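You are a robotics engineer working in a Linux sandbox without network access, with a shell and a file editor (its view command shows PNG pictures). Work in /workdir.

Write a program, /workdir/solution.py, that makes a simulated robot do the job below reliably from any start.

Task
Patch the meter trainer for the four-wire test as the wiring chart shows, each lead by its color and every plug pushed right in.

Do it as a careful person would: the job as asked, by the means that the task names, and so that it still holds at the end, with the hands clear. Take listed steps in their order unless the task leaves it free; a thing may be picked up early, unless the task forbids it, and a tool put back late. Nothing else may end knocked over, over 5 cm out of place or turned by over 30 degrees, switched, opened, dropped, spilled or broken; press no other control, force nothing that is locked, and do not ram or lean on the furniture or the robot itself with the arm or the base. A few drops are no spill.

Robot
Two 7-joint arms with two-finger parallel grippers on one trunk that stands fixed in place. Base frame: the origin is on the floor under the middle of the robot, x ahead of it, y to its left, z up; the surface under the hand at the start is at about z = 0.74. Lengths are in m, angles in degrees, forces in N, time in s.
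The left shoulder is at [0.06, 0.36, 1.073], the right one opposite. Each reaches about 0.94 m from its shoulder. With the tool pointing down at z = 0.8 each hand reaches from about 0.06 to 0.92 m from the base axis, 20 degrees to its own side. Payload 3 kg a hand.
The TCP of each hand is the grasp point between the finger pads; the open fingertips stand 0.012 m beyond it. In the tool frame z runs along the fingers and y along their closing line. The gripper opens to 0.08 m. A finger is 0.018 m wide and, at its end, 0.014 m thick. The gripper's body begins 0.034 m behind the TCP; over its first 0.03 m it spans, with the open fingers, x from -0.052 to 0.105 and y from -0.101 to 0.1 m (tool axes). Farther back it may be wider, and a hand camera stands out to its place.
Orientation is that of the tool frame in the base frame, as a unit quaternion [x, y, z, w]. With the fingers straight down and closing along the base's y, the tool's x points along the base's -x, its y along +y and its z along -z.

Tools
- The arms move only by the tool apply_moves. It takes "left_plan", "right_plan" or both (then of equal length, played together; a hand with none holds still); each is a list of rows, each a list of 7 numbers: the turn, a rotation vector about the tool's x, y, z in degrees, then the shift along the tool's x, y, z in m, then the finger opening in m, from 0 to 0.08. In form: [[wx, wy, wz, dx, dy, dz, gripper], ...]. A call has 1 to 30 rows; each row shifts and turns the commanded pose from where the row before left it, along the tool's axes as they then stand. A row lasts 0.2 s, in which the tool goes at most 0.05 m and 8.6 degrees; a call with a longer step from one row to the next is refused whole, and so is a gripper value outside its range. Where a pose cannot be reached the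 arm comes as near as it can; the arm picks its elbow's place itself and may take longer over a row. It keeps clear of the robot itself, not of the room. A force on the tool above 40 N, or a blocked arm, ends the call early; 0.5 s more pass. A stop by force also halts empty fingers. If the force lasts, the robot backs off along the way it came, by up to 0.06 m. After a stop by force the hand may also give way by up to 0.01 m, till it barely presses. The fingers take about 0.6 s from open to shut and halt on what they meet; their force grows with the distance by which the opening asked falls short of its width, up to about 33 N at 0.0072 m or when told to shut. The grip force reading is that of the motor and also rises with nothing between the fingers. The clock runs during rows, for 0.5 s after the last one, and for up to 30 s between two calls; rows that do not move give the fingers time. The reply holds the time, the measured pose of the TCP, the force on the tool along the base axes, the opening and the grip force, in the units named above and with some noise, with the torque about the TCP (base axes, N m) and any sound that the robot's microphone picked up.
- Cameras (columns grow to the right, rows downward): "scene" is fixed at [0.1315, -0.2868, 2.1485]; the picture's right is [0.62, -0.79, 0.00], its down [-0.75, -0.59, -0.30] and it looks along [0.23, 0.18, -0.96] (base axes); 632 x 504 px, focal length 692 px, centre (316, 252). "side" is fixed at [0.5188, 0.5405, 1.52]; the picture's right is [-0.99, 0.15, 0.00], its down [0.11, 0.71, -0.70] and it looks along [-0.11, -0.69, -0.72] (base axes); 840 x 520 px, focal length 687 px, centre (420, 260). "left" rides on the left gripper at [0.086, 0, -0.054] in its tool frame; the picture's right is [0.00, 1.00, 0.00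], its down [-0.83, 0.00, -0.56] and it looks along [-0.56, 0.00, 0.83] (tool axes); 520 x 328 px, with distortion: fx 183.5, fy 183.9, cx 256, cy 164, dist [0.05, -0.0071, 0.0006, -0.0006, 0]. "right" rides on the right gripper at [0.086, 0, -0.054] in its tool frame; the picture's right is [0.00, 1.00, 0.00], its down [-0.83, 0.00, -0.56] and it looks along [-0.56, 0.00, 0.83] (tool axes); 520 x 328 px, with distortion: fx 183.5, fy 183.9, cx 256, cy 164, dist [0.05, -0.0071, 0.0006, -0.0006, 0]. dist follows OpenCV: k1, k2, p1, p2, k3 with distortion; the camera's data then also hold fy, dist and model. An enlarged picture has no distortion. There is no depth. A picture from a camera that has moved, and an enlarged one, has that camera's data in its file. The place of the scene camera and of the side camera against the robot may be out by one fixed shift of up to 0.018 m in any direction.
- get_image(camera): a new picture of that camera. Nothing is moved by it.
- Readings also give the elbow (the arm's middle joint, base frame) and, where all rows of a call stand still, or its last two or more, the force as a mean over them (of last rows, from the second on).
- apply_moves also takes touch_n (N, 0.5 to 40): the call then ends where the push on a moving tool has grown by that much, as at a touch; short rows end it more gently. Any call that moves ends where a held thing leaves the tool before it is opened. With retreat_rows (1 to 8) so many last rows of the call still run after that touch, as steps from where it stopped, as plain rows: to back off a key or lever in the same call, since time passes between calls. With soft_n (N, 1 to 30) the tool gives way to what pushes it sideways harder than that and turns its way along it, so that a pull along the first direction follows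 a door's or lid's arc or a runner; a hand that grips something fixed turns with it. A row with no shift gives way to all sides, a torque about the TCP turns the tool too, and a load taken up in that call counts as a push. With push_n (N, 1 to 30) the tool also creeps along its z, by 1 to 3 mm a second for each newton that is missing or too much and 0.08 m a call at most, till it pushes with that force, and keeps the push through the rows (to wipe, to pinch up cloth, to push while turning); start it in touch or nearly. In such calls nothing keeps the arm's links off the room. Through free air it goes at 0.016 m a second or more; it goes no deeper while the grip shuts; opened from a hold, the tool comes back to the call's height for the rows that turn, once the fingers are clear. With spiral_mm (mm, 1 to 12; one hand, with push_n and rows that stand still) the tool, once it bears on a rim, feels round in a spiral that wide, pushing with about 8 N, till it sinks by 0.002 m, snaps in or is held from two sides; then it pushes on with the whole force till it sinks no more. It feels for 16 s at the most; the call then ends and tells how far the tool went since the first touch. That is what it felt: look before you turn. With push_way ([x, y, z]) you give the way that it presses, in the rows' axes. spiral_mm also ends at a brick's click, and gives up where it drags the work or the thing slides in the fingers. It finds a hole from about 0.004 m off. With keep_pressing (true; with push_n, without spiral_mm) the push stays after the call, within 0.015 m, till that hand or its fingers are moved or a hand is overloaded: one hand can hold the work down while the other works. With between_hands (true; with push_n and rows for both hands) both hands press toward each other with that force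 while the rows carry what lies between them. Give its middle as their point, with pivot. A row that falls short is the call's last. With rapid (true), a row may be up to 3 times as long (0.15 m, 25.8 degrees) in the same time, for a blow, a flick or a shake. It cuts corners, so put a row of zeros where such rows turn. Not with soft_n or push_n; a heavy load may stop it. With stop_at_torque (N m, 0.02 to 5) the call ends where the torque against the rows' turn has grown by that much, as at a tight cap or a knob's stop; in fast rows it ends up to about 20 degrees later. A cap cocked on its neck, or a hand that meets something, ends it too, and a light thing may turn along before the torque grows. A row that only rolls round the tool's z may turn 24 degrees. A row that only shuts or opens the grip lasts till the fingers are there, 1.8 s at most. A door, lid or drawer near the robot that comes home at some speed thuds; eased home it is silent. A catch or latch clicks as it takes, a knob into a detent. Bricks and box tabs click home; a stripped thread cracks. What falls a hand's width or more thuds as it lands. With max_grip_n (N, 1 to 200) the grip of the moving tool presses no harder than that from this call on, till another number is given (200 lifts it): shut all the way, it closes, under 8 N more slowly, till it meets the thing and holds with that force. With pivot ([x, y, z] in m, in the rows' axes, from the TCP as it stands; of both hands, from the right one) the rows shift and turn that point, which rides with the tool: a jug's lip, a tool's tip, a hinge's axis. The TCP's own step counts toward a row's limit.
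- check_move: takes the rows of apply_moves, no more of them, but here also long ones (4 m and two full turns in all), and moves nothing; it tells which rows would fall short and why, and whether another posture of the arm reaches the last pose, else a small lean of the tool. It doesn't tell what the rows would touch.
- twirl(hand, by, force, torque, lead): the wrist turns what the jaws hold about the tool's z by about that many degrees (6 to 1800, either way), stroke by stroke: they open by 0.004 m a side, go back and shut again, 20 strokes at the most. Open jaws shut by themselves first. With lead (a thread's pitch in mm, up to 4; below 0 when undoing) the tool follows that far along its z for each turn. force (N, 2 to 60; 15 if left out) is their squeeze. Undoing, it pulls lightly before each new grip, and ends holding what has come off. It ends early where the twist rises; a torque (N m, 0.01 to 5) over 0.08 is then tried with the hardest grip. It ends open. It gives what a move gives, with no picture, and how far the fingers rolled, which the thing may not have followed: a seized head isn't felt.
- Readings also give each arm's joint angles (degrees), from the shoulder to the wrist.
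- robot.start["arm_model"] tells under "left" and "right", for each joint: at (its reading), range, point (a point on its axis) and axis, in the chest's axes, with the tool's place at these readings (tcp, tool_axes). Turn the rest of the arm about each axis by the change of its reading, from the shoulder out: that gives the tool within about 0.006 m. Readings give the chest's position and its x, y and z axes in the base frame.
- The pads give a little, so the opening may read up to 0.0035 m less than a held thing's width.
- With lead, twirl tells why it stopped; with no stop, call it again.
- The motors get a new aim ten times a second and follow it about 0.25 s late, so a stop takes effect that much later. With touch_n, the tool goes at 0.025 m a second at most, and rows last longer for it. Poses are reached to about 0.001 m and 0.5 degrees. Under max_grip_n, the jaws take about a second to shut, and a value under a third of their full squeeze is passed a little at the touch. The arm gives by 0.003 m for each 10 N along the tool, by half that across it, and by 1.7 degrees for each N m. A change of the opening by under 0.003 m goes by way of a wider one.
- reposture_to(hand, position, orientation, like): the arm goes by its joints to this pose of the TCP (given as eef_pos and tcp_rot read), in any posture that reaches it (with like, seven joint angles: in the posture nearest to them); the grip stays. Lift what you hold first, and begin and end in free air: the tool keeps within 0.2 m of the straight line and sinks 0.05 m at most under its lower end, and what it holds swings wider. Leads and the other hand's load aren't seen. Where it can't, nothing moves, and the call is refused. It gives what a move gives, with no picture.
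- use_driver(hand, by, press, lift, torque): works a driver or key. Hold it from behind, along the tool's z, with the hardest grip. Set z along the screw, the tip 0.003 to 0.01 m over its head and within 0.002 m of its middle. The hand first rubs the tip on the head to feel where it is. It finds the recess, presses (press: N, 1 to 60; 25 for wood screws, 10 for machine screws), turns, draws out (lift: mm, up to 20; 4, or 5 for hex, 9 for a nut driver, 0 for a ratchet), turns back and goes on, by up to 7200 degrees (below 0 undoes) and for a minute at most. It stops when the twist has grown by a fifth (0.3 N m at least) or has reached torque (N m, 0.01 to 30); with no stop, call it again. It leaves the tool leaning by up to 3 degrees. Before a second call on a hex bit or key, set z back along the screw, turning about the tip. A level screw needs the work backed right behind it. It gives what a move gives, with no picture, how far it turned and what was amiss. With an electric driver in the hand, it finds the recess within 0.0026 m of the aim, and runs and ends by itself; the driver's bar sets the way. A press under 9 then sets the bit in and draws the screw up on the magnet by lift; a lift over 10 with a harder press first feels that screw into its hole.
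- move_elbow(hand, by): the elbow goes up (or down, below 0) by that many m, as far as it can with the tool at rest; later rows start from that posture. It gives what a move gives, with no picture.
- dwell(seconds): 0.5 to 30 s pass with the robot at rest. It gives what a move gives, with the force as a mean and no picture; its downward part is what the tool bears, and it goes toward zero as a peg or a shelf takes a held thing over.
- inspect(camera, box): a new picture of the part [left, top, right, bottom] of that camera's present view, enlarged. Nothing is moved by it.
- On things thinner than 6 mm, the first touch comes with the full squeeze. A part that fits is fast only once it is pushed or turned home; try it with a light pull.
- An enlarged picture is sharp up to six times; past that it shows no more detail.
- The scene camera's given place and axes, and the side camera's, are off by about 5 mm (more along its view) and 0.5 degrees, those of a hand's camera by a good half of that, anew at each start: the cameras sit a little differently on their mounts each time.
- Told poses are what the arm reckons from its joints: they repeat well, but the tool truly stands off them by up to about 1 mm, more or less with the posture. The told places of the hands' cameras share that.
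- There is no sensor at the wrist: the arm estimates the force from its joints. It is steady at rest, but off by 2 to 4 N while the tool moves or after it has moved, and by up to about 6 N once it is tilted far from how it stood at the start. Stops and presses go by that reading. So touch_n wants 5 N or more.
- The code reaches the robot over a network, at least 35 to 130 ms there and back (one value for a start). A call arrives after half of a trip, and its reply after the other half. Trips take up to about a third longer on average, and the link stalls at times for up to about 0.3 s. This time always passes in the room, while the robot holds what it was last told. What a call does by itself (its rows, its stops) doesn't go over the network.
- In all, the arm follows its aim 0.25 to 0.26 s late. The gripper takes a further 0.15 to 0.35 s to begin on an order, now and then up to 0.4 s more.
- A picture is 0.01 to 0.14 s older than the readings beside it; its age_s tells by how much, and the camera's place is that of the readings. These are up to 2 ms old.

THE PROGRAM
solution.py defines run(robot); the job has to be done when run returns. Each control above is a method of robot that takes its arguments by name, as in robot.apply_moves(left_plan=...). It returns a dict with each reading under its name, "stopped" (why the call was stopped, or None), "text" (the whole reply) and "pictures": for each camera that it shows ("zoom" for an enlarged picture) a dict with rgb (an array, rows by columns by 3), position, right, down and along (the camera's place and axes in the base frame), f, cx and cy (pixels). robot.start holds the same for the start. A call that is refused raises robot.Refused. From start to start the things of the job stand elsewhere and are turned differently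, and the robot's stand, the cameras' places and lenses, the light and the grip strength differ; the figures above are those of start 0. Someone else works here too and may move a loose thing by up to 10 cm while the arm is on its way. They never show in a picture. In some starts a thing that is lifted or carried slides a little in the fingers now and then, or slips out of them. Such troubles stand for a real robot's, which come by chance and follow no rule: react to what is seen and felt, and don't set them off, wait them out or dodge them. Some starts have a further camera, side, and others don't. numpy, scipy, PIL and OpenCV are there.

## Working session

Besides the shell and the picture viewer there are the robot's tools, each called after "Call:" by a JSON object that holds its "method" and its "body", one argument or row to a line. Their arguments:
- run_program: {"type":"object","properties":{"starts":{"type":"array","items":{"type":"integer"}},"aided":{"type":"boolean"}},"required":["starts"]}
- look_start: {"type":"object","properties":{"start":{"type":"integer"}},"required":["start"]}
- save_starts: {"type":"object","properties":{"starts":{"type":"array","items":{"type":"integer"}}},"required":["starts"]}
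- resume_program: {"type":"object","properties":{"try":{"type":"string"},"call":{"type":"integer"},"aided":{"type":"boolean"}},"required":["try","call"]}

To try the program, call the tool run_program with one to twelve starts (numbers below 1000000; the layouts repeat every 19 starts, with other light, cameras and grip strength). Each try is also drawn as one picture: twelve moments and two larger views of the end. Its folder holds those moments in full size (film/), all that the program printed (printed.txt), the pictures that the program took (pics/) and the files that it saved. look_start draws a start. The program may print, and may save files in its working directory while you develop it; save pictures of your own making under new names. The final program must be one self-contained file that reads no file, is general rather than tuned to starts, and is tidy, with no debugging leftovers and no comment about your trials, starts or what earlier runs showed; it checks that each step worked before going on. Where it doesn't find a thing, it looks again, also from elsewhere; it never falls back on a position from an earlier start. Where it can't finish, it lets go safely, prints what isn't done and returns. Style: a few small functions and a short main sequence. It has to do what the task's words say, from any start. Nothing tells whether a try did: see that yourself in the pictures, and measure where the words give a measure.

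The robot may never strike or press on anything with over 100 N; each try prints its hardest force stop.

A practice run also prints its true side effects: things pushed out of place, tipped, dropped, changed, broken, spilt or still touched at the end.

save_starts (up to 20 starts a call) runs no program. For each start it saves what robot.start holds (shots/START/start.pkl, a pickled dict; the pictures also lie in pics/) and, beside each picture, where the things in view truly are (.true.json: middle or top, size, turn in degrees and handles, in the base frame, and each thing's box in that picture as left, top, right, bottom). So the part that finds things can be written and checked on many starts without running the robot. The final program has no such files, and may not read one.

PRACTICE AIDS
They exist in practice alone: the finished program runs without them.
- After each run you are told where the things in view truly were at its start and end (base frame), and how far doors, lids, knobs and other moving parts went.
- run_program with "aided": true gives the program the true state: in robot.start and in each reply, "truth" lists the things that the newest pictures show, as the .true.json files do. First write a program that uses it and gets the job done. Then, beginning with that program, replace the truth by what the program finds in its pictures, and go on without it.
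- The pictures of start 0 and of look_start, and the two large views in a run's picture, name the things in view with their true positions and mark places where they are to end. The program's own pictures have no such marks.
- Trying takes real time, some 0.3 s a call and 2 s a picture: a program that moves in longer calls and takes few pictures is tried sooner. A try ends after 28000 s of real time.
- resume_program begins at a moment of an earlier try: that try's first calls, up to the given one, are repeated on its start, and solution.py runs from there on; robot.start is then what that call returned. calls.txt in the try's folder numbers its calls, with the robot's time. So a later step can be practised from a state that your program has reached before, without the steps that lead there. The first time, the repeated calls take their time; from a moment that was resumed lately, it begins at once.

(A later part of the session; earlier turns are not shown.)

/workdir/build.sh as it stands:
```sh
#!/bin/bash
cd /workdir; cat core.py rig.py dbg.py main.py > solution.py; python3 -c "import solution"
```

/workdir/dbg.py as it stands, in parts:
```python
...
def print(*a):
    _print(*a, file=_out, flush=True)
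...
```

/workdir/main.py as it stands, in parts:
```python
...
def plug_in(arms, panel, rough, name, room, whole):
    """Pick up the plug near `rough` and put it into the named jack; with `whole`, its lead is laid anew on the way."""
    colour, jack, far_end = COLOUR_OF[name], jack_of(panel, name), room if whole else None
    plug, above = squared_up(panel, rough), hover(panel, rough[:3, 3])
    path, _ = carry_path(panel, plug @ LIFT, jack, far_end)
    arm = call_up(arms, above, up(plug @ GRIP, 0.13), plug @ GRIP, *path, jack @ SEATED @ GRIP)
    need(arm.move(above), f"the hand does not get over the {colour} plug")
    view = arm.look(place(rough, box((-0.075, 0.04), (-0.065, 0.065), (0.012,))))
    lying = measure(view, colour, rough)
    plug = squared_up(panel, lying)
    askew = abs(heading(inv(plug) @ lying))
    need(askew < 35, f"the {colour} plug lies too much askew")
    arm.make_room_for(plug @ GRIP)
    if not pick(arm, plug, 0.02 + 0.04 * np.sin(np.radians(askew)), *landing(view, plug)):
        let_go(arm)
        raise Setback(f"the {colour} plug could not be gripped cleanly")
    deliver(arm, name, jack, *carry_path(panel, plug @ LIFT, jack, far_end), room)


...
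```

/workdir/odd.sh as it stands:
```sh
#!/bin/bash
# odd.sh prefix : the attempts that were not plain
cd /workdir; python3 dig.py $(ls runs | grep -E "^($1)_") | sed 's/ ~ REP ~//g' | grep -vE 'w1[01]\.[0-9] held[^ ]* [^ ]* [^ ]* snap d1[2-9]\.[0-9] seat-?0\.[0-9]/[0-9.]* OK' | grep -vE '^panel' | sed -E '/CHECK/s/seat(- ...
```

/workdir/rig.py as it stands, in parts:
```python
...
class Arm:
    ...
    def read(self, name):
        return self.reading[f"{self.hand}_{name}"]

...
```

```bash
cd /workdir && python3 - <<'E'
import glob,re
for d in sorted(glob.glob('runs/*/dbg.txt')):
    L=open(d).read().split('\n')
    for i,l in enumerate(L):
        if 'spiral_mm' in l and 'snap' not in l:
            nxt=[x for x in L[i+1:i+14] if x.startswith(('seat','held','---'))][:1]
            why=re.search(r'hand\): (.*?);',l)
            print(d[5:17],re.search(r'#\d+',l).group(0),L[i-1][:12],L[i+1][:12],(why.group(1)[:40] if why else l[-60:]),'|',nxt and nxt[0][:75])
E
```

```text
016_start21/ #35 depth 9.8 depth 9.6 eft tool went since the first touch: [0.0002, 0.001, 0.0006] | seat SUPPLY - (-0.0027 0.0002 -0.0000 y-0.2 p0.1) 0.69 ref (-0.0131 -0.0001
016_start21/ #45 depth 11.0 depth 11.0 it sank and bears again, or is held from | seat SUPPLY - (-0.0002 0.0003 -0.0000 y-0.3 p0.0) 0.7 ref (-0.0155 -0.0003 
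016_start21/ #81 depth 10.1 depth 10.3 it sank and bears again, or is held from | seat AMMETER A (-0.0017 0.0011 -0.0001 y0.1 p0.0) 0.72 ref (-0.0156 -0.0010
016_start21/ #113 depth 6.6 depth 6.8 ht tool went since the first touch: [0.0003, 0.0002, 0.0014] | seat SUPPLY + (-0.0062 0.0006 -0.0000 y0.1 p-0.0) 0.69 ref (-0.0110 -0.0006
016_start21/ #123 depth 6.4 depth 6.6 t tool went since the first touch: [0.0003, -0.0003, 0.0002] | seat SUPPLY + (-0.0080 -0.0007 -0.0000 y0.7 p0.0) 0.69 ref (-0.0094 0.0002 
016_start21/ #133 depth 5.3 depth 5.4 it sank and bears again, or is held from | ----- 3 red SUPPLY + (0.6528 -0.0050 0.7460 y0.1 p0.0) 0
016_start21/ #190 depth -2.4 depth 7.1 it sank and bears again, or is held from | seat RESISTOR S+ (-0.0085 0.0012 -0.0001 y-0.0 p-0.0) 0.74 ref (-0.0138 -0.
016_start21/ #314 depth 9.7 depth 9.4 0004, 0.0011, 0.0007] | stops so far: 1, the hardest at 45 N | seat VOLTMETER V (-0.0117 0.0006 0.0000 y-0.7 p-0.0) 0.2 ref (-0.0155 -0.00
016_start30/ #66 depth 7.9 depth 8.4 it sank and bears again, or is held from | seat RESISTOR S+ (-0.0049 -0.0002 -0.0001 y-0.0 p0.1) 0.69 ref (-0.0142 -0.
016_start30/ #76 depth 8.2 depth 8.2 uch: [0.0003, -0.0007, 0.0018] | head pan, tilt: [0.0, 47.3] | seat RESISTOR S+ (-0.0110 -0.0010 0.0000 y0.8 p-0.1) 0.11 ref (-0.0136 0.00
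016_start30/ #144 depth 8.3 depth 8.6 ouch: [0.0004, -0.0007, 0.002] | head pan, tilt: [0.0, 47.3] | seat VOLTMETER V (-0.0051 -0.0020 -0.0001 y-0.1 p-0.1) 0.73 ref (-0.0153 -0
016_start30/ #154 depth 7.2 depth 7.6 ouch: [0.0007, 0.0004, 0.0016] | head pan, tilt: [0.0, 47.3] | seat VOLTMETER V (-0.0053 -0.0014 -0.0001 y-0.1 p0.0) 0.74 ref (-0.0147 -0.
016_start30/ #164 depth 7.0 depth 7.1 it sank and bears again, or is held from | ----- 5 blue RESISTOR S+ (0.7056 -0.0691 0.7460 y0.5 p0.0) 1
016_start30/ #222 depth -5.4 depth 1.6 it sank and bears again, or is held from | held (-0.0004 0.0007 -0.0007 y-0.5 p-0.7) 0.21 prior (0.6758 -0.1688 0.7622
016_start30/ #227 depth -5.4 depth 1.6 it sank and bears again, or is held from | held (-0.0003 0.0011 0.0001 y-1.1 p-1.0) 0.27 prior (0.6752 -0.1698 0.7620 
016_start30/ #232 depth -5.1 depth 1.5 it sank and bears again, or is held from | ----- 9 blue VOLTMETER V (0.6074 -0.1779 0.7460 y10.5 p0.0) 0
016_start30/ #265 depth 6.8 depth 6.8 it sank and bears again, or is held from | seat VOLTMETER V (-0.0051 -0.0010 -0.0001 y-0.1 p-0.0) 0.75 ref (-0.0152 -0
016_start30/ #275 depth 8.0 depth 8.2 an, tilt: [0.0, 47.3] | stops so far: 1, the hardest at 43 N | seat VOLTMETER V (-0.0048 -0.0025 -0.0001 y0.3 p-0.1) 0.72 ref (-0.0153 0.0
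016_start30/ #285 depth 8.9 depth 9.1 an, tilt: [0.0, 47.3] | stops so far: 1, the hardest at 43 N | ----- 10 green RESISTOR S- (0.6366 0.1029 0.7460 y0.5 p0.0) 0
016_start30/ #315 depth 8.5 depth 9.0 an, tilt: [0.0, 47.3] | stops so far: 1, the hardest at 43 N | seat RESISTOR S- (-0.0043 -0.0022 -0.0000 y-0.1 p0.0) 0.73 ref (-0.0149 0.0
016_start30/ #325 depth 8.9 depth 9.4 an, tilt: [0.0, 47.3] | stops so far: 1, the hardest at 43 N | seat RESISTOR S- (-0.0046 -0.0019 -0.0001 y-0.2 p0.2) 0.74 ref (-0.0149 -0.
016_start30/ #335 depth 8.8 depth 8.9 an, tilt: [0.0, 47.3] | stops so far: 1, the hardest at 43 N | ----- 11 blue RESISTOR S+ (0.7055 -0.0661 0.7460 y0.5 p0.0) 2
016_start30/ #416 depth 7.5 depth 8.0 an, tilt: [0.0, 47.3] | stops so far: 1, the hardest at 43 N | seat RESISTOR I- (-0.0058 -0.0024 -0.0000 y0.6 p-0.2) 0.67 ref (-0.0130 -0.
016_start30/ #426 depth 7.4 depth 7.8 an, tilt: [0.0, 47.3] | stops so far: 1, the hardest at 43 N | seat RESISTOR I- (-0.0039 -0.0020 0.0000 y-0.2 p-0.3) 0.58 ref (-0.0130 -0.
016_start30/ #436 depth 9.2 depth 9.4 it sank and bears again, or is held from | ----- 16 red AMMETER A (0.7033 0.2114 0.7460 y0.5 p0.0) 0
016_start35/ #34 depth 10.2 depth 10.0 it sank and bears again, or is held from | seat VOLTMETER V (-0.0026 0.0017 -0.0001 y-0.6 p0.0) 0.7 ref (-0.0141 0.000
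016_start35/ #44 depth 11.0 depth 11.1 ht tool went since the first touch: [0.0004, 0.001, -0.0003] | seat VOLTMETER V (-0.0018 0.0018 -0.0000 y-0.9 p0.0) 0.66 ref (-0.0140 0.00
016_start35/ #76 depth 10.6 depth 10.7 it sank and bears again, or is held from | seat RESISTOR S- (-0.0122 0.0015 0.0000 y-0.8 p0.1) 0.12 ref (-0.0147 -0.00
016_start35/ #173 depth 10.7 depth 10.7  left tool went since the first touch: [0.0002, 0.0012, 0.0] | seat AMMETER COM (-0.0020 0.0011 0.0001 y-0.9 p-0.1) 0.78 ref (-0.0144 -0.0
016_start35/ #183 depth 11.1 depth 10.7 it sank and bears again, or is held from | seat AMMETER COM (-0.0020 0.0018 0.0001 y-1.2 p-0.1) 0.77 ref (-0.0145 -0.0
016_start35/ #193 depth 10.5 depth 10.4 ft tool went since the first touch: [0.0002, 0.0014, 0.0001] | ----- 6 yellow RESISTOR I+ (0.6532 -0.0159 0.7460 y-0.1 p-0.0) 0
018_start38/ #287 depth 8.0 depth 7.3 ght tool went since the first touch: [0.0, -0.0014, -0.0023] | seat VOLTMETER COM (-0.0069 0.0018 -0.0000 y-3.7 p-0.4) 0.66 ref (-0.0115 0
018_start44/ #311 depth 12.3 depth 13.3 ft tool went since the first touch: [0.0011, 0.0018, 0.0016] | seat RESISTOR I- (-0.0001 0.0002 -0.0000 y0.0 p0.0) 0.55 ref (-0.0120 -0.00
018_start45/ #274 depth 10.7 depth 10.9 t tool went since the first touch: [0.0003, 0.0011, -0.0002] | seat RESISTOR I- (0.0013 0.0003 -0.0000 y-0.5 p-0.1) 0.46 ref (-0.0128 0.00
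018_start48/ #394 depth 13.5 depth 14.2 it sank and bears again, or is held from | seat RESISTOR S- (0.0002 0.0002 -0.0000 y-0.1 p0.2) 0.73 ref (-0.0135 0.001
019_start38/ #115 depth 12.4 depth 12.1 it sank and bears again, or is held from | seat AMMETER A (-0.0002 0.0004 -0.0000 y-0.6 p0.1) 0.64 ref (-0.0130 0.0000
020_start48/ #46 depth 1.3 depth 3.2 t tool went since the first touch: [0.0002, -0.0006, 0.0008] | held (0.0006 0.0000 -0.0012 y-0.2 p1.5) 0.33 prior (0.6711 -0.1742 0.7645 y
020_start48/ #51 depth 6.8 depth 7.8 t tool went since the first touch: [0.0002, 0.0004, -0.0004] | seat RESISTOR I- (-0.0127 0.0003 0.0000 y0.2 p-0.1) 0.17 ref (-0.0125 0.001
020_start48/ #371 depth -0.2 depth 1.4 t tool went since the first touch: [0.0002, -0.0008, 0.0007] | held (0.0006 -0.0001 -0.0009 y0.4 p1.6) 0.42 prior (0.6723 -0.1278 0.7647 y
020_start48/ #376 depth 3.0 depth 5.8  left tool went since the first touch: [0.0, -0.0021, 0.001] | seat RESISTOR I+ (-0.0072 0.0001 -0.0000 y0.0 p0.1) 0.17 ref (-0.0134 0.002
028_start147 #270 depth 12.5 depth 12.8 it sank and bears again, or is held from | seat AMMETER COM (0.0004 0.0000 0.0001 y0.3 p0.5) 0.74 ref (-0.0130 0.0004 
030_start114 #54 depth 1.3 depth 9.9 it sank and bears again, or is held from | held (0.0009 -0.0002 0.0018 y0.1 p0.5) 0.46 prior (0.5202 -0.0192 0.7633 y-
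030_start114 #59 depth 0.9 depth 10.0 it sank and bears again, or is held from | ----- 1 red AMMETER A (0.4949 -0.0126 0.7460 y19.9 p0.0) 0
030_start120 #305 depth 2.1 depth 9.8 it sank and bears again, or is held from | held (0.0001 0.0004 0.0015 y0.2 p14.9) 0.23 prior (0.5191 -0.0141 0.7644 y-
030_start120 #310 depth 2.9 depth 9.9 it sank and bears again, or is held from | ----- 3 yellow RESISTOR I+ (0.5652 0.1717 0.7795 y0.0 p0.0) 99
```

```bash
cd /workdir && ./build.sh
```

```text
(no output)
```

Call:
{"method": "run_program", "body": {
  "starts": [100,102,103,104,105,106,109,110,111,113,116,118],
  "aided": true
}}

```text
start 100: the program ran to its end; ended at 449 s after 302 calls; force stops 0; side effects: none; picture: runs/035_start100/film.png
truly, at the start (base frame, m): black patch lead middle [0.436, -0.049, 0.742]; black banana plug middle [0.537, 0.028, 0.746], turned -66.0 degrees; black banana plug middle [0.561, -0.027, 0.746], turned -66.0 degrees; red patch lead middle [0.403, -0.261, 0.742]; red banana plug middle [0.511, -0.193, 0.746], turned -71.0 degrees; red banana plug middle [0.53, -0.249, 0.746], turned -71.0 degrees; yellow patch lead middle [0.408, 0.074, 0.742]; yellow banana plug middle [0.503, 0.159, 0.746], turned -62.0 degrees; yellow banana plug middle [0.532, 0.106, 0.746], turned -62.0 degrees; blue patch lead middle [0.477, -0.374, 0.742]; blue banana plug middle [0.601, -0.401, 0.746], turned -116.0 degrees; blue banana plug middle [0.575, -0.455, 0.746], turned -116.0 degrees; green patch lead middle [0.494, -0.124, 0.742]; green banana plug middle [0.616, -0.085, 0.746], turned -86.0 degrees; green banana plug middle [0.619, -0.145, 0.746], turned -86.0 degrees; wiring chart middle [0.944, -0.087, 0.921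], turned -79.0 degrees
truly, at the end (base frame, m): black patch lead middle [0.549, -0.048, 0.754]; black banana plug middle [0.652, 0.078, 0.78], turned -90.0 degrees; black banana plug middle [0.652, -0.171, 0.78], turned -90.0 degrees; red patch lead middle [0.539, 0.019, 0.759]; red banana plug middle [0.652, -0.021, 0.78], turned -146.0 degrees; red banana plug middle [0.652, 0.036, 0.78], turned -90.0 degrees; yellow patch lead middle [0.539, -0.099, 0.759]; yellow banana plug middle [0.652, -0.127, 0.78], turned -90.0 degrees; yellow banana plug middle [0.652, -0.064, 0.78], turned 80.0 degrees; blue patch lead middle [0.545, -0.274, 0.761]; blue banana plug middle [0.652, -0.321, 0.78], turned 71.0 degrees; blue banana plug middle [0.652, -0.215, 0.78], turned -90.0 degrees; green patch lead middle [0.533, -0.301, 0.757]; green banana plug middle [0.652, -0.259, 0.78], turned -90.0 degrees; green banana plug middle [0.652, -0.364, 0.78], turned -90.0 degrees; feeder deck middle [0.73, 0.595, 0.759], turned -90.0 degrees

start 102: the program ran to its end; ended at 845 s after 623 calls; force stops 1, the hardest at 43 N; side effects: none; picture: runs/035_start102/film.png
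truly, at the start (base frame, m): black patch lead middle [0.569, 0.17, 0.742]; black banana plug middle [0.696, 0.185, 0.746], turned -97.0 degrees; black banana plug middle [0.689, 0.126, 0.746], turned -97.0 degrees; red patch lead middle [0.545, -0.159, 0.742]; red banana plug middle [0.652, -0.09, 0.746], turned -71.0 degrees; red banana plug middle [0.672, -0.147, 0.746], turned -71.0 degrees; yellow patch lead middle [0.563, 0.299, 0.742]; yellow banana plug middle [0.686, 0.331, 0.746], turned -89.0 degrees; yellow banana plug middle [0.687, 0.271, 0.746], turned -89.0 degrees; blue patch lead middle [0.51, -0.277, 0.742]; blue banana plug middle [0.6, -0.188, 0.746], turned -59.0 degrees; blue banana plug middle [0.631, -0.239, 0.746], turned -59.0 degrees; green patch lead middle [0.562, 0.025, 0.742]; green banana plug middle [0.69, 0.023, 0.746], turned -104.0 degrees; green banana plug middle [0.675, -0.035, 0.746], turned -104.0 degrees
truly, at the end (base frame, m): black patch lead middle [0.647, 0.101, 0.756]; black banana plug middle [0.752, 0.228, 0.78], turned -90.0 degrees; black banana plug middle [0.752, -0.021, 0.78], turned -89.0 degrees; red patch lead middle [0.631, 0.163, 0.758]; red banana plug middle [0.752, 0.186, 0.78], turned -90.0 degrees; red banana plug middle [0.752, 0.129, 0.78], turned -90.0 degrees; yellow patch lead middle [0.633, 0.07, 0.756]; yellow banana plug middle [0.752, 0.086, 0.78], turned -90.0 degrees; yellow banana plug middle [0.752, 0.023, 0.78], turned -90.0 degrees; blue patch lead middle [0.649, -0.113, 0.775]; blue banana plug middle [0.752, -0.171, 0.78], turned -90.0 degrees; blue banana plug middle [0.752, -0.065, 0.78], turned -90.0 degrees; green patch lead middle [0.68, -0.158, 0.786]; green banana plug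 middle [0.752, -0.109, 0.78], turned -90.0 degrees; green banana plug middle [0.752, -0.214, 0.78], turned -90.0 degrees

start 103: the program ran to its end; ended at 462 s after 304 calls; force stops 0; side effects: none; picture: runs/035_start103/film.png
truly, at the start (base frame, m): black patch lead middle [0.414, 0.114, 0.742]; black banana plug middle [0.538, 0.146, 0.746], turned -89.0 degrees; black banana plug middle [0.538, 0.085, 0.746], turned -89.0 degrees; red patch lead middle [0.375, -0.03, 0.743]; red banana plug middle [0.497, 0.006, 0.746], turned -88.0 degrees; red banana plug middle [0.5, -0.054, 0.746], turned -87.0 degrees; yellow patch lead middle [0.428, 0.324, 0.742]; yellow banana plug middle [0.548, 0.282, 0.746], turned -123.0 degrees; yellow banana plug middle [0.516, 0.232, 0.746], turned -123.0 degrees; blue patch lead middle [0.427, -0.242, 0.742]; blue banana plug middle [0.526, -0.162, 0.746], turned -65.0 degrees; blue banana plug middle [0.552, -0.216, 0.746], turned -65.0 degrees; green patch lead middle [0.452, 0.027, 0.742]; green banana plug middle [0.588, 0.053, 0.746], turned -92.0 degrees; green banana plug middle [0.562, -0.008, 0.746], turned -84.0 degrees
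truly, at the end (base frame, m): black patch lead middle [0.553, 0.1, 0.762]; black banana plug middle [0.652, -0.021, 0.78], turned -90.0 degrees; black banana plug middle [0.652, 0.228, 0.78], turned -90.0 degrees; red patch lead middle [0.542, 0.175, 0.757]; red banana plug middle [0.652, 0.129, 0.78], turned -90.0 degrees; red banana plug middle [0.652, 0.186, 0.78], turned -90.0 degrees; yellow patch lead middle [0.532, 0.057, 0.758]; yellow banana plug middle [0.652, 0.086, 0.78], turned -90.0 degrees; yellow banana plug middle [0.652, 0.023, 0.78], turned -90.0 degrees; blue patch lead middle [0.545, -0.122, 0.758]; blue banana plug middle [0.652, -0.171, 0.78], turned -90.0 degrees; blue banana plug middle [0.652, -0.065, 0.78], turned 47.0 degrees; green patch lead middle [0.533, -0.154, 0.756]; green banana plug middle [0.652, -0.109, 0.78], turned -90.0 degrees; green banana plug middle [0.652, -0.214, 0.78], turned -90.0 degrees; feeder deck middle [0.73, 0.745, 0.759], turned -90.0 degrees

start 104: the program ran to its end; ended at 429 s after 311 calls; force stops 0; side effects: none; picture: runs/035_start104/film.png
truly, at the start (base frame, m): black patch lead middle [0.529, 0.057, 0.742]; black banana plug middle [0.652, 0.087, 0.746], turned -90.0 degrees; black banana plug middle [0.653, 0.027, 0.746], turned -90.0 degrees; red patch lead middle [0.483, -0.037, 0.742]; red banana plug middle [0.607, -0.06, 0.746], turned -108.0 degrees; red banana plug middle [0.585, -0.115, 0.746], turned -114.0 degrees; yellow patch lead middle [0.54, 0.232, 0.742]; yellow banana plug middle [0.663, 0.201, 0.746], turned -118.0 degrees; yellow banana plug middle [0.635, 0.148, 0.746], turned -118.0 degrees; blue patch lead middle [0.543, -0.222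, 0.742]; blue banana plug middle [0.667, -0.192, 0.746], turned -90.0 degrees; blue banana plug middle [0.667, -0.252, 0.746], turned -90.0 degrees; green patch lead middle [0.518, 0.027, 0.744]; green banana plug middle [0.642, 0.055, 0.746], turned -90.0 degrees; green banana plug middle [0.641, -0.005, 0.746], turned -91.0 degrees
truly, at the end (base frame, m): black patch lead middle [0.597, 0.104, 0.757]; black banana plug middle [0.702, 0.228, 0.78], turned -90.0 degrees; black banana plug middle [0.702, -0.021, 0.78], turned -90.0 degrees; red patch lead middle [0.584, 0.142, 0.757]; red banana plug middle [0.702, 0.186, 0.78], turned -90.0 degrees; red banana plug middle [0.702, 0.129, 0.78], turned -90.0 degrees; yellow patch lead middle [0.581, 0.046, 0.757]; yellow banana plug middle [0.702, 0.086, 0.78], turned -89.0 degrees; yellow banana plug middle [0.702, 0.023, 0.78], turned -90.0 degrees; blue patch lead middle [0.598, -0.13, 0.755]; blue banana plug middle [0.702, -0.171, 0.78], turned 104.0 degrees; blue banana plug middle [0.702, -0.065, 0.78], turned -90.0 degrees; green patch lead middle [0.591, -0.16, 0.764]; green banana plug middle [0.702, -0.214, 0.78], turned 95.0 degrees; green banana plug middle [0.702, -0.109, 0.78], turned -90.0 degrees

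start 105: the program ran to its end; ended at 695 s after 500 calls; force stops 2, the hardest at 46 N; side effects: none; picture: runs/035_start105/film.png
truly, at the start (base frame, m): black patch lead middle [0.5, -0.057, 0.743]; black banana plug middle [0.599, 0.029, 0.746], turned -61.0 degrees; black banana plug middle [0.62, -0.026, 0.746], turned -62.0 degrees; red patch lead middle [0.522, -0.317, 0.742]; red banana plug middle [0.631, -0.25, 0.746], turned -72.0 degrees; red banana plug middle [0.65, -0.307, 0.746], turned -72.0 degrees; yellow patch lead middle [0.534, 0.179, 0.742]; yellow banana plug middle [0.655, 0.137, 0.746], turned -123.0 degrees; yellow banana plug middle [0.623, 0.087, 0.746], turned -123.0 degrees; blue patch lead middle [0.557, -0.486, 0.742]; blue banana plug middle [0.644, -0.392, 0.746], turned -57.0 degrees; blue banana plug middle [0.677, -0.443, 0.746], turned -57.0 degrees; green patch lead middle [0.49, -0.138, 0.743]; green banana plug middle [0.597, -0.078, 0.746], turned -75.0 degrees; green banana plug middle [0.621, -0.128, 0.746], turned -74.0 degrees
truly, at the end (base frame, m): black patch lead middle [0.599, -0.05, 0.755]; black banana plug middle [0.702, 0.078, 0.78], turned -90.0 degrees; black banana plug middle [0.702, -0.171, 0.78], turned -90.0 degrees; red patch lead middle [0.584, 0.0, 0.773]; red banana plug middle [0.702, -0.021, 0.78], turned -97.0 degrees; red banana plug middle [0.702, 0.036, 0.78], turned -106.0 degrees; yellow patch lead middle [0.594, -0.057, 0.771]; yellow banana plug middle [0.702, -0.127, 0.78], turned -90.0 degrees; yellow banana plug middle [0.702, -0.064, 0.78], turned 80.0 degrees; blue patch lead middle [0.584, -0.26, 0.754]; blue banana plug middle [0.702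, -0.215, 0.78], turned -90.0 degrees; blue banana plug middle [0.702, -0.321, 0.78], turned -90.0 degrees; green patch lead middle [0.591, -0.306, 0.763]; green banana plug middle [0.702, -0.259, 0.78], turned 90.0 degrees; green banana plug middle [0.702, -0.364, 0.78], turned 29.0 degrees; feeder deck middle [0.78, 0.595, 0.759], turned -90.0 degrees

start 106: the program ran to its end; ended at 445 s after 318 calls; force stops 0; side effects: none; picture: runs/035_start106/film.png
truly, at the start (base frame, m): black patch lead middle [0.447, 0.128, 0.743]; black banana plug middle [0.579, 0.139, 0.746], turned -100.0 degrees; black banana plug middle [0.559, 0.075, 0.746], turned -95.0 degrees; red patch lead middle [0.551, -0.15, 0.742]; red banana plug middle [0.643, -0.066, 0.746], turned -56.0 degrees; red banana plug middle [0.677, -0.116, 0.746], turned -56.0 degrees; yellow patch lead middle [0.475, 0.227, 0.742]; yellow banana plug middle [0.583, 0.294, 0.746], turned -71.0 degrees; yellow banana plug middle [0.603, 0.237, 0.746], turned -71.0 degrees; blue patch lead middle [0.474, -0.29, 0.742]; blue banana plug middle [0.57, -0.206, 0.746], turned -63.0 degrees; blue banana plug middle [0.598, -0.26, 0.746], turned -63.0 degrees; green patch lead middle [0.521, 0.07, 0.742]; green banana plug middle [0.639, 0.102, 0.746], turned -94.0 degrees; green banana plug middle [0.65, 0.042, 0.746], turned -89.0 degrees
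truly, at the end (base frame, m): black patch lead middle [0.599, 0.1, 0.754]; black banana plug middle [0.702, 0.228, 0.78], turned -90.0 degrees; black banana plug middle [0.702, -0.021, 0.78], turned -89.0 degrees; red patch lead middle [0.586, 0.158, 0.762]; red banana plug middle [0.702, 0.129, 0.78], turned -90.0 degrees; red banana plug middle [0.702, 0.186, 0.78], turned -79.0 degrees; yellow patch lead middle [0.588, 0.047, 0.759]; yellow banana plug middle [0.702, 0.023, 0.78], turned -90.0 degrees; yellow banana plug middle [0.702, 0.086, 0.78], turned 48.0 degrees; blue patch lead middle [0.585, -0.108, 0.753]; blue banana plug middle [0.702, -0.065, 0.78], turned -90.0 degrees; blue banana plug middle [0.702, -0.171, 0.78], turned -90.0 degrees; green patch lead middle [0.592, -0.159, 0.763]; green banana plug middle [0.702, -0.214, 0.78], turned 95.0 degrees; green banana plug middle [0.702, -0.109, 0.78], turned -90.0 degrees

start 109: the program ran to its end; ended at 498 s after 348 calls; force stops 0; side effects: none; picture: runs/035_start109/film.png
truly, at the start (base frame, m): black patch lead middle [0.521, 0.114, 0.742]; black banana plug middle [0.647, 0.099, 0.746], turned -110.0 degrees; black banana plug middle [0.626, 0.043, 0.746], turned -110.0 degrees; red patch lead middle [0.504, -0.168, 0.742]; red banana plug middle [0.603, -0.087, 0.746], turned -64.0 degrees; red banana plug middle [0.629, -0.141, 0.746], turned -64.0 degrees; yellow patch lead middle [0.54, 0.202, 0.742]; yellow banana plug middle [0.665, 0.228, 0.746], turned -92.0 degrees; yellow banana plug middle [0.663, 0.168, 0.746], turned -92.0 degrees; blue patch lead middle [0.577, -0.272, 0.742]; blue banana plug middle [0.698, -0.232, 0.746], turned -85.0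 degrees; blue banana plug middle [0.703, -0.292, 0.746], turned -85.0 degrees; green patch lead middle [0.587, -0.037, 0.742]; green banana plug middle [0.697, 0.028, 0.746], turned -73.0 degrees; green banana plug middle [0.714, -0.03, 0.746], turned -73.0 degrees
truly, at the end (base frame, m): black patch lead middle [0.649, 0.048, 0.755]; black banana plug middle [0.752, 0.178, 0.78], turned -90.0 degrees; black banana plug middle [0.752, -0.071, 0.78], turned -90.0 degrees; red patch lead middle [0.632, 0.109, 0.757]; red banana plug middle [0.752, 0.136, 0.78], turned -90.0 degrees; red banana plug middle [0.752, 0.079, 0.78], turned -90.0 degrees; yellow patch lead middle [0.637, 0.002, 0.761]; yellow banana plug middle [0.752, -0.027, 0.78], turned -90.0 degrees; yellow banana plug middle [0.752, 0.036, 0.78], turned -44.0 degrees; blue patch lead middle [0.634, -0.175, 0.755]; blue banana plug middle [0.752, -0.115, 0.78], turned -90.0 degrees; blue banana plug middle [0.752, -0.221, 0.78], turned -90.0 degrees; green patch lead middle [0.634, -0.2, 0.759]; green banana plug middle [0.752, -0.159, 0.78], turned 122.0 degrees; green banana plug middle [0.752, -0.264, 0.78], turned -90.0 degrees

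start 110: the program ran to its end; ended at 505 s after 342 calls; force stops 0; side effects: none; picture: runs/035_start110/film.png
truly, at the start (base frame, m): black patch lead middle [0.432, 0.159, 0.742]; black banana plug middle [0.553, 0.121, 0.746], turned -121.0 degrees; black banana plug middle [0.522, 0.069, 0.746], turned -121.0 degrees; red patch lead middle [0.45, -0.145, 0.743]; red banana plug middle [0.567, -0.092, 0.746], turned -76.0 degrees; red banana plug middle [0.576, -0.149, 0.746], turned -82.0 degrees; yellow patch lead middle [0.457, 0.284, 0.742]; yellow banana plug middle [0.583, 0.272, 0.746], turned -109.0 degrees; yellow banana plug middle [0.564, 0.216, 0.746], turned -109.0 degrees; blue patch lead middle [0.375, -0.204, 0.743]; blue banana plug middle [0.494, -0.227, 0.746], turned -116.0 degrees; blue banana plug middle [0.481, -0.285, 0.746], turned -117.0 degrees; green patch lead middle [0.428, -0.042, 0.742]; green banana plug middle [0.543, 0.013, 0.746], turned -78.0 degrees; green banana plug middle [0.555, -0.046, 0.746], turned -78.0 degrees; wiring chart middle [0.944, 0.022, 0.921], turned -88.0 degrees
truly, at the end (base frame, m): black patch lead middle [0.547, 0.051, 0.758]; black banana plug middle [0.652, 0.178, 0.78], turned -90.0 degrees; black banana plug middle [0.652, -0.071, 0.78], turned -90.0 degrees; red patch lead middle [0.54, 0.089, 0.758]; red banana plug middle [0.652, 0.079, 0.78], turned -90.0 degrees; red banana plug middle [0.652, 0.136, 0.78], turned -90.0 degrees; yellow patch lead middle [0.533, 0.017, 0.758]; yellow banana plug middle [0.652, 0.036, 0.78], turned -90.0 degrees; yellow banana plug middle [0.652, -0.027, 0.78], turned -90.0 degrees; blue patch lead middle [0.545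, -0.171, 0.759]; blue banana plug middle [0.652, -0.115, 0.78], turned 90.0 degrees; blue banana plug middle [0.652, -0.221, 0.78], turned -17.0 degrees; green patch lead middle [0.532, -0.204, 0.758]; green banana plug middle [0.652, -0.159, 0.78], turned -90.0 degrees; green banana plug middle [0.652, -0.264, 0.78], turned -90.0 degrees; feeder deck middle [0.73, 0.695, 0.759], turned -90.0 degrees

start 111: the program ran to its end; ended at 473 s after 307 calls; force stops 0; side effects: none; picture: runs/035_start111/film.png
truly, at the start (base frame, m): black patch lead middle [0.406, 0.08, 0.745]; black banana plug middle [0.533, 0.069, 0.746], turned -108.0 degrees; black banana plug middle [0.513, 0.012, 0.746], turned -109.0 degrees; red patch lead middle [0.427, -0.239, 0.742]; red banana plug middle [0.539, -0.178, 0.746], turned -75.0 degrees; red banana plug middle [0.555, -0.236, 0.746], turned -75.0 degrees; yellow patch lead middle [0.474, 0.101, 0.742]; yellow banana plug middle [0.571, 0.189, 0.746], turned -63.0 degrees; yellow banana plug middle [0.595, 0.133, 0.746], turned -60.0 degrees; blue patch lead middle [0.495, -0.376, 0.742]; blue banana plug middle [0.611, -0.323, 0.746], turned -79.0 degrees; blue banana plug middle [0.623, -0.382, 0.746], turned -79.0 degrees; green patch lead middle [0.468, 0.008, 0.743]; green banana plug middle [0.591, 0.007, 0.746], turned -101.0 degrees; green banana plug middle [0.585, -0.049, 0.746], turned -106.0 degrees; wiring chart middle [0.943, -0.077, 0.921], turned -77.0 degrees
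truly, at the end (base frame, m): black patch lead middle [0.548, 0.002, 0.755]; black banana plug middle [0.652, 0.128, 0.78], turned -90.0 degrees; black banana plug middle [0.652, -0.121, 0.78], turned -89.0 degrees; red patch lead middle [0.534, 0.063, 0.769]; red banana plug middle [0.652, 0.029, 0.78], turned 90.0 degrees; red banana plug middle [0.652, 0.086, 0.78], turned -90.0 degrees; yellow patch lead middle [0.534, -0.03, 0.756]; yellow banana plug middle [0.652, -0.014, 0.78], turned -90.0 degrees; yellow banana plug middle [0.652, -0.077, 0.78], turned -90.0 degrees; blue patch lead middle [0.545, -0.221, 0.759]; blue banana plug middle [0.652, -0.271, 0.78], turned -90.0 degrees; blue banana plug middle [0.652, -0.165, 0.78], turned 62.0 degrees; green patch lead middle [0.542, -0.265, 0.764]; green banana plug middle [0.652, -0.314, 0.78], turned 85.0 degrees; green banana plug middle [0.652, -0.209, 0.78], turned -90.0 degrees; feeder deck middle [0.73, 0.645, 0.759], turned -90.0 degrees

start 113: the program ran to its end; ended at 459 s after 312 calls; force stops 0; side effects: none; picture: runs/035_start113/film.png
truly, at the start (base frame, m): black patch lead middle [0.5, 0.139, 0.742]; black banana plug middle [0.608, 0.207, 0.746], turned -71.0 degrees; black banana plug middle [0.627, 0.15, 0.746], turned -71.0 degrees; red patch lead middle [0.508, -0.084, 0.743]; red banana plug middle [0.634, -0.055, 0.746], turned -89.0 degrees; red banana plug middle [0.627, -0.101, 0.746], turned -83.0 degrees; yellow patch lead middle [0.507, 0.348, 0.742]; yellow banana plug middle [0.631, 0.321, 0.746], turned -116.0 degrees; yellow banana plug middle [0.605, 0.267, 0.746], turned -116.0 degrees; blue patch lead middle [0.536, -0.165,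 0.743]; blue banana plug middle [0.664, -0.142, 0.746], turned -94.0 degrees; blue banana plug middle [0.654, -0.213, 0.746], turned -93.0 degrees; green patch lead middle [0.518, 0.013, 0.743]; green banana plug middle [0.646, 0.043, 0.746], turned -81.0 degrees; green banana plug middle [0.637, -0.017, 0.746], turned -95.0 degrees
truly, at the end (base frame, m): black patch lead middle [0.598, 0.102, 0.755]; black banana plug middle [0.702, 0.228, 0.78], turned -91.0 degrees; black banana plug middle [0.702, -0.021, 0.78], turned -90.0 degrees; red patch lead middle [0.588, 0.163, 0.761]; red banana plug middle [0.702, 0.129, 0.78], turned 87.0 degrees; red banana plug middle [0.702, 0.186, 0.78], turned -90.0 degrees; yellow patch lead middle [0.59, 0.04, 0.757]; yellow banana plug middle [0.702, 0.023, 0.78], turned -90.0 degrees; yellow banana plug middle [0.702, 0.086, 0.78], turned -90.0 degrees; blue patch lead middle [0.594, -0.126, 0.762]; blue banana plug middle [0.702, -0.171, 0.78], turned -133.0 degrees; blue banana plug middle [0.702, -0.065, 0.78], turned -90.0 degrees; green patch lead middle [0.583, -0.15, 0.758]; green banana plug middle [0.702, -0.109, 0.78], turned -90.0 degrees; green banana plug middle [0.702, -0.214, 0.78], turned -90.0 degrees

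start 116: the program ran to its end; ended at 432 s after 292 calls; force stops 0; side effects: none; picture: runs/035_start116/film.png
truly, at the start (base frame, m): black patch lead middle [0.48, -0.043, 0.742]; black banana plug middle [0.601, -0.003, 0.746], turned -85.0 degrees; black banana plug middle [0.606, -0.062, 0.746], turned -85.0 degrees; red patch lead middle [0.468, -0.29, 0.744]; red banana plug middle [0.571, -0.214, 0.746], turned -67.0 degrees; red banana plug middle [0.594, -0.27, 0.746], turned -67.0 degrees; yellow patch lead middle [0.441, 0.089, 0.742]; yellow banana plug middle [0.538, 0.172, 0.746], turned -63.0 degrees; yellow banana plug middle [0.565, 0.118, 0.746], turned -63.0 degrees; blue patch lead middle [0.469, -0.303, 0.744]; blue banana plug middle [0.583, -0.357, 0.746], turned -128.0 degrees; blue banana plug middle [0.547, -0.405, 0.746], turned -133.0 degrees; green patch lead middle [0.44, -0.136, 0.742]; green banana plug middle [0.563, -0.102, 0.746], turned -88.0 degrees; green banana plug middle [0.565, -0.162, 0.746], turned -88.0 degrees; wiring chart middle [0.913, -0.116, 0.921], turned -86.0 degrees
truly, at the end (base frame, m): black patch lead middle [0.55, -0.046, 0.766]; black banana plug middle [0.652, -0.171, 0.78], turned -90.0 degrees; black banana plug middle [0.652, 0.078, 0.78], turned 89.0 degrees; red patch lead middle [0.543, -0.021, 0.759]; red banana plug middle [0.652, -0.021, 0.78], turned 111.0 degrees; red banana plug middle [0.652, 0.036, 0.78], turned -90.0 degrees; yellow patch lead middle [0.532, -0.082, 0.759]; yellow banana plug middle [0.652, -0.064, 0.78], turned -90.0 degrees; yellow banana plug middle [0.652, -0.127, 0.78], turned -90.0 degrees; blue patch lead middle [0.545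, -0.273, 0.76]; blue banana plug middle [0.652, -0.321, 0.78], turned -138.0 degrees; blue banana plug middle [0.652, -0.215, 0.78], turned -90.0 degrees; green patch lead middle [0.533, -0.3, 0.757]; green banana plug middle [0.652, -0.259, 0.78], turned -90.0 degrees; green banana plug middle [0.652, -0.364, 0.78], turned -90.0 degrees; feeder deck middle [0.73, 0.595, 0.759], turned -90.0 degrees

start 118: the program ran to its end; ended at 442 s after 306 calls; force stops 0; side effects: none; picture: runs/035_start118/film.png
truly, at the start (base frame, m): black patch lead middle [0.542, 0.013, 0.742]; black banana plug middle [0.663, 0.055, 0.746], turned -84.0 degrees; black banana plug middle [0.669, -0.005, 0.746], turned -84.0 degrees; red patch lead middle [0.507, -0.181, 0.743]; red banana plug middle [0.627, -0.136, 0.746], turned -83.0 degrees; red banana plug middle [0.634, -0.196, 0.746], turned -83.0 degrees; yellow patch lead middle [0.537, 0.207, 0.742]; yellow banana plug middle [0.66, 0.174, 0.746], turned -119.0 degrees; yellow banana plug middle [0.631, 0.121, 0.746], turned -119.0 degrees; blue patch lead middle [0.547, -0.231, 0.743]; blue banana plug middle [0.667, -0.274, 0.746], turned -123.0 degrees; blue banana plug middle [0.634, -0.324, 0.746], turned -123.0 degrees; green patch lead middle [0.54, -0.07, 0.742]; green banana plug middle [0.664, -0.039, 0.746], turned -89.0 degrees; green banana plug middle [0.664, -0.099, 0.746], turned -89.0 degrees; wiring chart middle [0.976, -0.02, 0.921], turned -86.0 degrees
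truly, at the end (base frame, m): black patch lead middle [0.603, 0.006, 0.764]; black banana plug middle [0.702, -0.121, 0.78], turned -90.0 degrees; black banana plug middle [0.702, 0.128, 0.78], turned 68.0 degrees; red patch lead middle [0.589, 0.068, 0.759]; red banana plug middle [0.702, 0.029, 0.78], turned 71.0 degrees; red banana plug middle [0.702, 0.086, 0.78], turned -90.0 degrees; yellow patch lead middle [0.585, -0.024, 0.758]; yellow banana plug middle [0.702, -0.014, 0.78], turned -90.0 degrees; yellow banana plug middle [0.702, -0.077, 0.78], turned -90.0 degrees; blue patch lead middle [0.582, -0.216, 0.759]; blue banana plug middle [0.702, -0.165, 0.78], turned 84.0 degrees; blue banana plug middle [0.702, -0.271, 0.78], turned -90.0 degrees; green patch lead middle [0.583, -0.254, 0.758]; green banana plug middle [0.702, -0.209, 0.78], turned -90.0 degrees; green banana plug middle [0.702, -0.314, 0.78], turned -90.0 degrees; feeder deck middle [0.78, 0.645, 0.759], turned -90.0 degrees
```

```bash
cd /workdir && ./odd.sh 035 | sed 's/ w1[01]\.[0-9] T22//g; s/could not be gripped cleanly/NOGRIP/; s/<the [a-z]* plug /</' | grep -v "^END 10" | cut -c1-190; grep -h "passed its limit" runs/035_*/dbg.txt | cut -c1-190
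```

```text
== 035_start100
#243 CHECK 0.2 0.0 0.2 0.4 -0.1 -0.2 0.2 0.2 0.5 -0.1 0.5 -0.1
== 035_start102
#60 red + (0) y20.1 <neither arm reaches.> REP
#256 CHECK 0.3 0.3 0.2 0.1 0.2 0.1 0.2 0.3 <neither arm reaches.> REP 0.0 0.5 -0.0
#320 blu S+ (0) y0.1 <neither arm reaches.> REP
#334 blu S+ (0) y170.1 <neither arm reaches.> REP
#349 blu S+ (2) y0.1 <neither arm reaches.> REP
#364 blu V (99) y0.1 RELAY w10.9 STOP#374 thud <was lost or held up on its way.> REP seat12.4/0.05 seat0.0/0.0
#386 blu V (3) y10.1 cable0.0/0.17 <no free stretch of the blue cable is seen.> REP
#394 blu S+ (2) y170.1 <neither arm reaches.> REP
#408 blu V (3) y170.1 <neither arm reaches.> REP
#423 blu V (3) y170.1 <neither arm reaches.> REP
#432 CHECK 0.2 0.2 0.3 0.2 0.0 0.1 0.3 0.3 3.4 d12.9 d12.8 0.4 -0.0 -0.0 -0.0 0.0
#502 blu V (0) y110.1 fit0.31 <is not seen from close by.> REP
#510 blu V (0) y110.1 fit0.21 <is not seen from close by.> REP
#518 blu V (0) y-69.9 fit0.27 <is not seen from close by.> REP
#526 blu S+ (99) y0.1 RELAY w11.2 held[1.6 -0.4 p1.9]0.6 T22 d0.9 snap d13.9 T22 seat0.5/0.74
#567 CHECK 0.2 0.2 0.2 0.1 -0.1 0.1 0.2 0.2 0.6 0.0 0.7 -0.1
== 035_start103
#245 CHECK 0.3 0.0 0.4 0.3 -0.1 -0.1 0.2 0.0 0.6 -0.1 0.7 0.3
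== 035_start104
#59 gre S- (0) y0.1 fit0.78 L0/0 T8 <NOGRIP.> REP
#252 CHECK 0.3 w11.0 0.2 0.5 0.4 0.0 0.1 0.3 0.2 0.5 -0.3 0.5 -0.2
== 035_start105
#222 yel COM (0) y39.7 fit0.61 L45/16 T8 <NOGRIP.> REP
#238 yel COM (1) y49.7 cable0.71/0.004 DRAW T10 <the yellow cable could not be drawn out.> REP
#253 yel COM (2) y59.7 fit0.65 L5/11 w11.4 held[0.2 1.9 p7.5]0.23 T22 d5.6 STOP#268 d5.5 held[0.0 2.8 p1.7]0.31 T22 d7.8 STOP#273 d7.9 <does not go into AMMETER COM.> STOP#280 REP
#282 yel I+ (99) y-0.3 RELAY w11.0 held[1.9 0.7 p-0.8]0.75 snap d14.6 seat0.3/0.64
#321 CHECK 0.4 0.2 -2.6 -2.6 1.8 0.3 0.2 0.1 0.3 0.1 0.5 0.2 0.5 0.2
#389 red + (0) y9.7 fit0.78 L0/1 T10 <NOGRIP.> REP
#402 red + (1) y9.7 cable0.68/0.017 DRAW T10 w2.3
#435 CHECK 0.3 0.3 0.5 0.4 -0.1 0.9 0.1 0.4 0.1 0.6 0.3 0.6 0.3
== 035_start106
#15 bla I- (0) y0.1 fit0.75 L0/0 w11.2 held[3.0 -0.6 p-4.0]0.69 T22 d3.1 snap d17.0 seat0.6/0.59 OK
#62 red A (0) y30.1 <neither arm reaches.> REP
#259 CHECK 0.1 0.1 0.3 0.4 -0.0 -0.1 0.2 0.2 0.5 -0.2 0.5 -0.1
== 035_start109
#66 red + (0) y30.2 <neither arm reaches.> REP
#170 gre S- (0) y20.2 <neither arm reaches.> REP
#179 gre S- (0) y20.2 <neither arm reaches.> REP
#188 gre S- (1) y20.2 cable1.0/0.006 DRAW w2.7
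#289 CHECK 0.1 0.2 0.2 0.1 -0.2 0.4 0.1 0.2 0.5 -0.2 0.5 -0.1
== 035_start110
#83 red A (0) y-40.0 fit0.79 L10/1 T8 <NOGRIP.> REP
#99 red A (1) y-40.0 cable1.0/0.007 DRAW w2.3
#256 yel I+ (0) y10.0 fit0.74 L-10/3 w11.4 held[2.4 0.9 p-4.7]0.48 T22 d3.0 STOP#271 d12.0 seat4.3/0.71 w11.0 snap d12.9 seat-0.6/0.73 OK
#287 CHECK -0.3 -0.2 0.0 -0.1 -0.5 -0.5 0.3 -0.2 0.4 0.1 0.7 0.2
== 035_start111
#230 yel I+ (0) y0.1 fit0.75 L-5/1 w11.1 held[0.6 1.5 p15.2]0.31 T22 d-0.8 snap d13.0 seat-0.1/0.64 OK
#252 CHECK -0.2 -0.0 0.2 0.4 -0.1 0.0 -0.1 0.0 0.5 -0.4 0.4 -0.4
== 035_start113
#218 yel COM (0) y60.0 fit0.71 L-10/5 T8 <NOGRIP.> REP
#253 CHECK 0.5 0.2 0.1 0.1 -0.3 -0.2 0.3 0.1 0.6 -0.2 0.3 -0.1
== 035_start116
#237 CHECK -0.6 0.1 0.1 0.3 -0.1 0.3 -0.3 0.3 0.6 -0.0 0.5 0.0
== 035_start118
#105 blu S+ (0) y-39.9 fit0.78 L0/1 w11.2 held[2.0 -0.2 p-5.0]0.69 T22 d0.0 snap d13.2 seat0.9/0.73 seat0.5/0.74 OK
#251 CHECK 0.1 0.1 0.0 -0.0 -0.1 -0.4 0.1 0.1 0.4 -0.2 0.5 -0.2
   #374 t535 apply r [0.6978, -0.1597, 1.2466] F[-3.4, 0.1, 0.5] w0.0 J[16, 4, 4, 97, -12, 52, 24]  heard: thud | stops so far: 1, the hardest at 43 N | stopped in row 2 (right hand): the fo
   #280 t460 apply r [0.6003, -0.0748, 0.9338] F[4.6, 7.7, -9.0] w0.0209 J[53, 16, -26, 129, -22, 14, 50]  stops so far: 1, the hardest at 46 N | stopped in row 4 (right hand): the force on 
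   #281 t462 repos r [0.5955, -0.1013, 0.933] F[-2.1, -2.6, 2.2] w0.0224 J[48, 14, -23, 131, -17, 16, 44] {'hand': 'right', 'position': [0.45, -0.3, 1.0], 'orientation': [0, 1, 0, 0], 'like'
```

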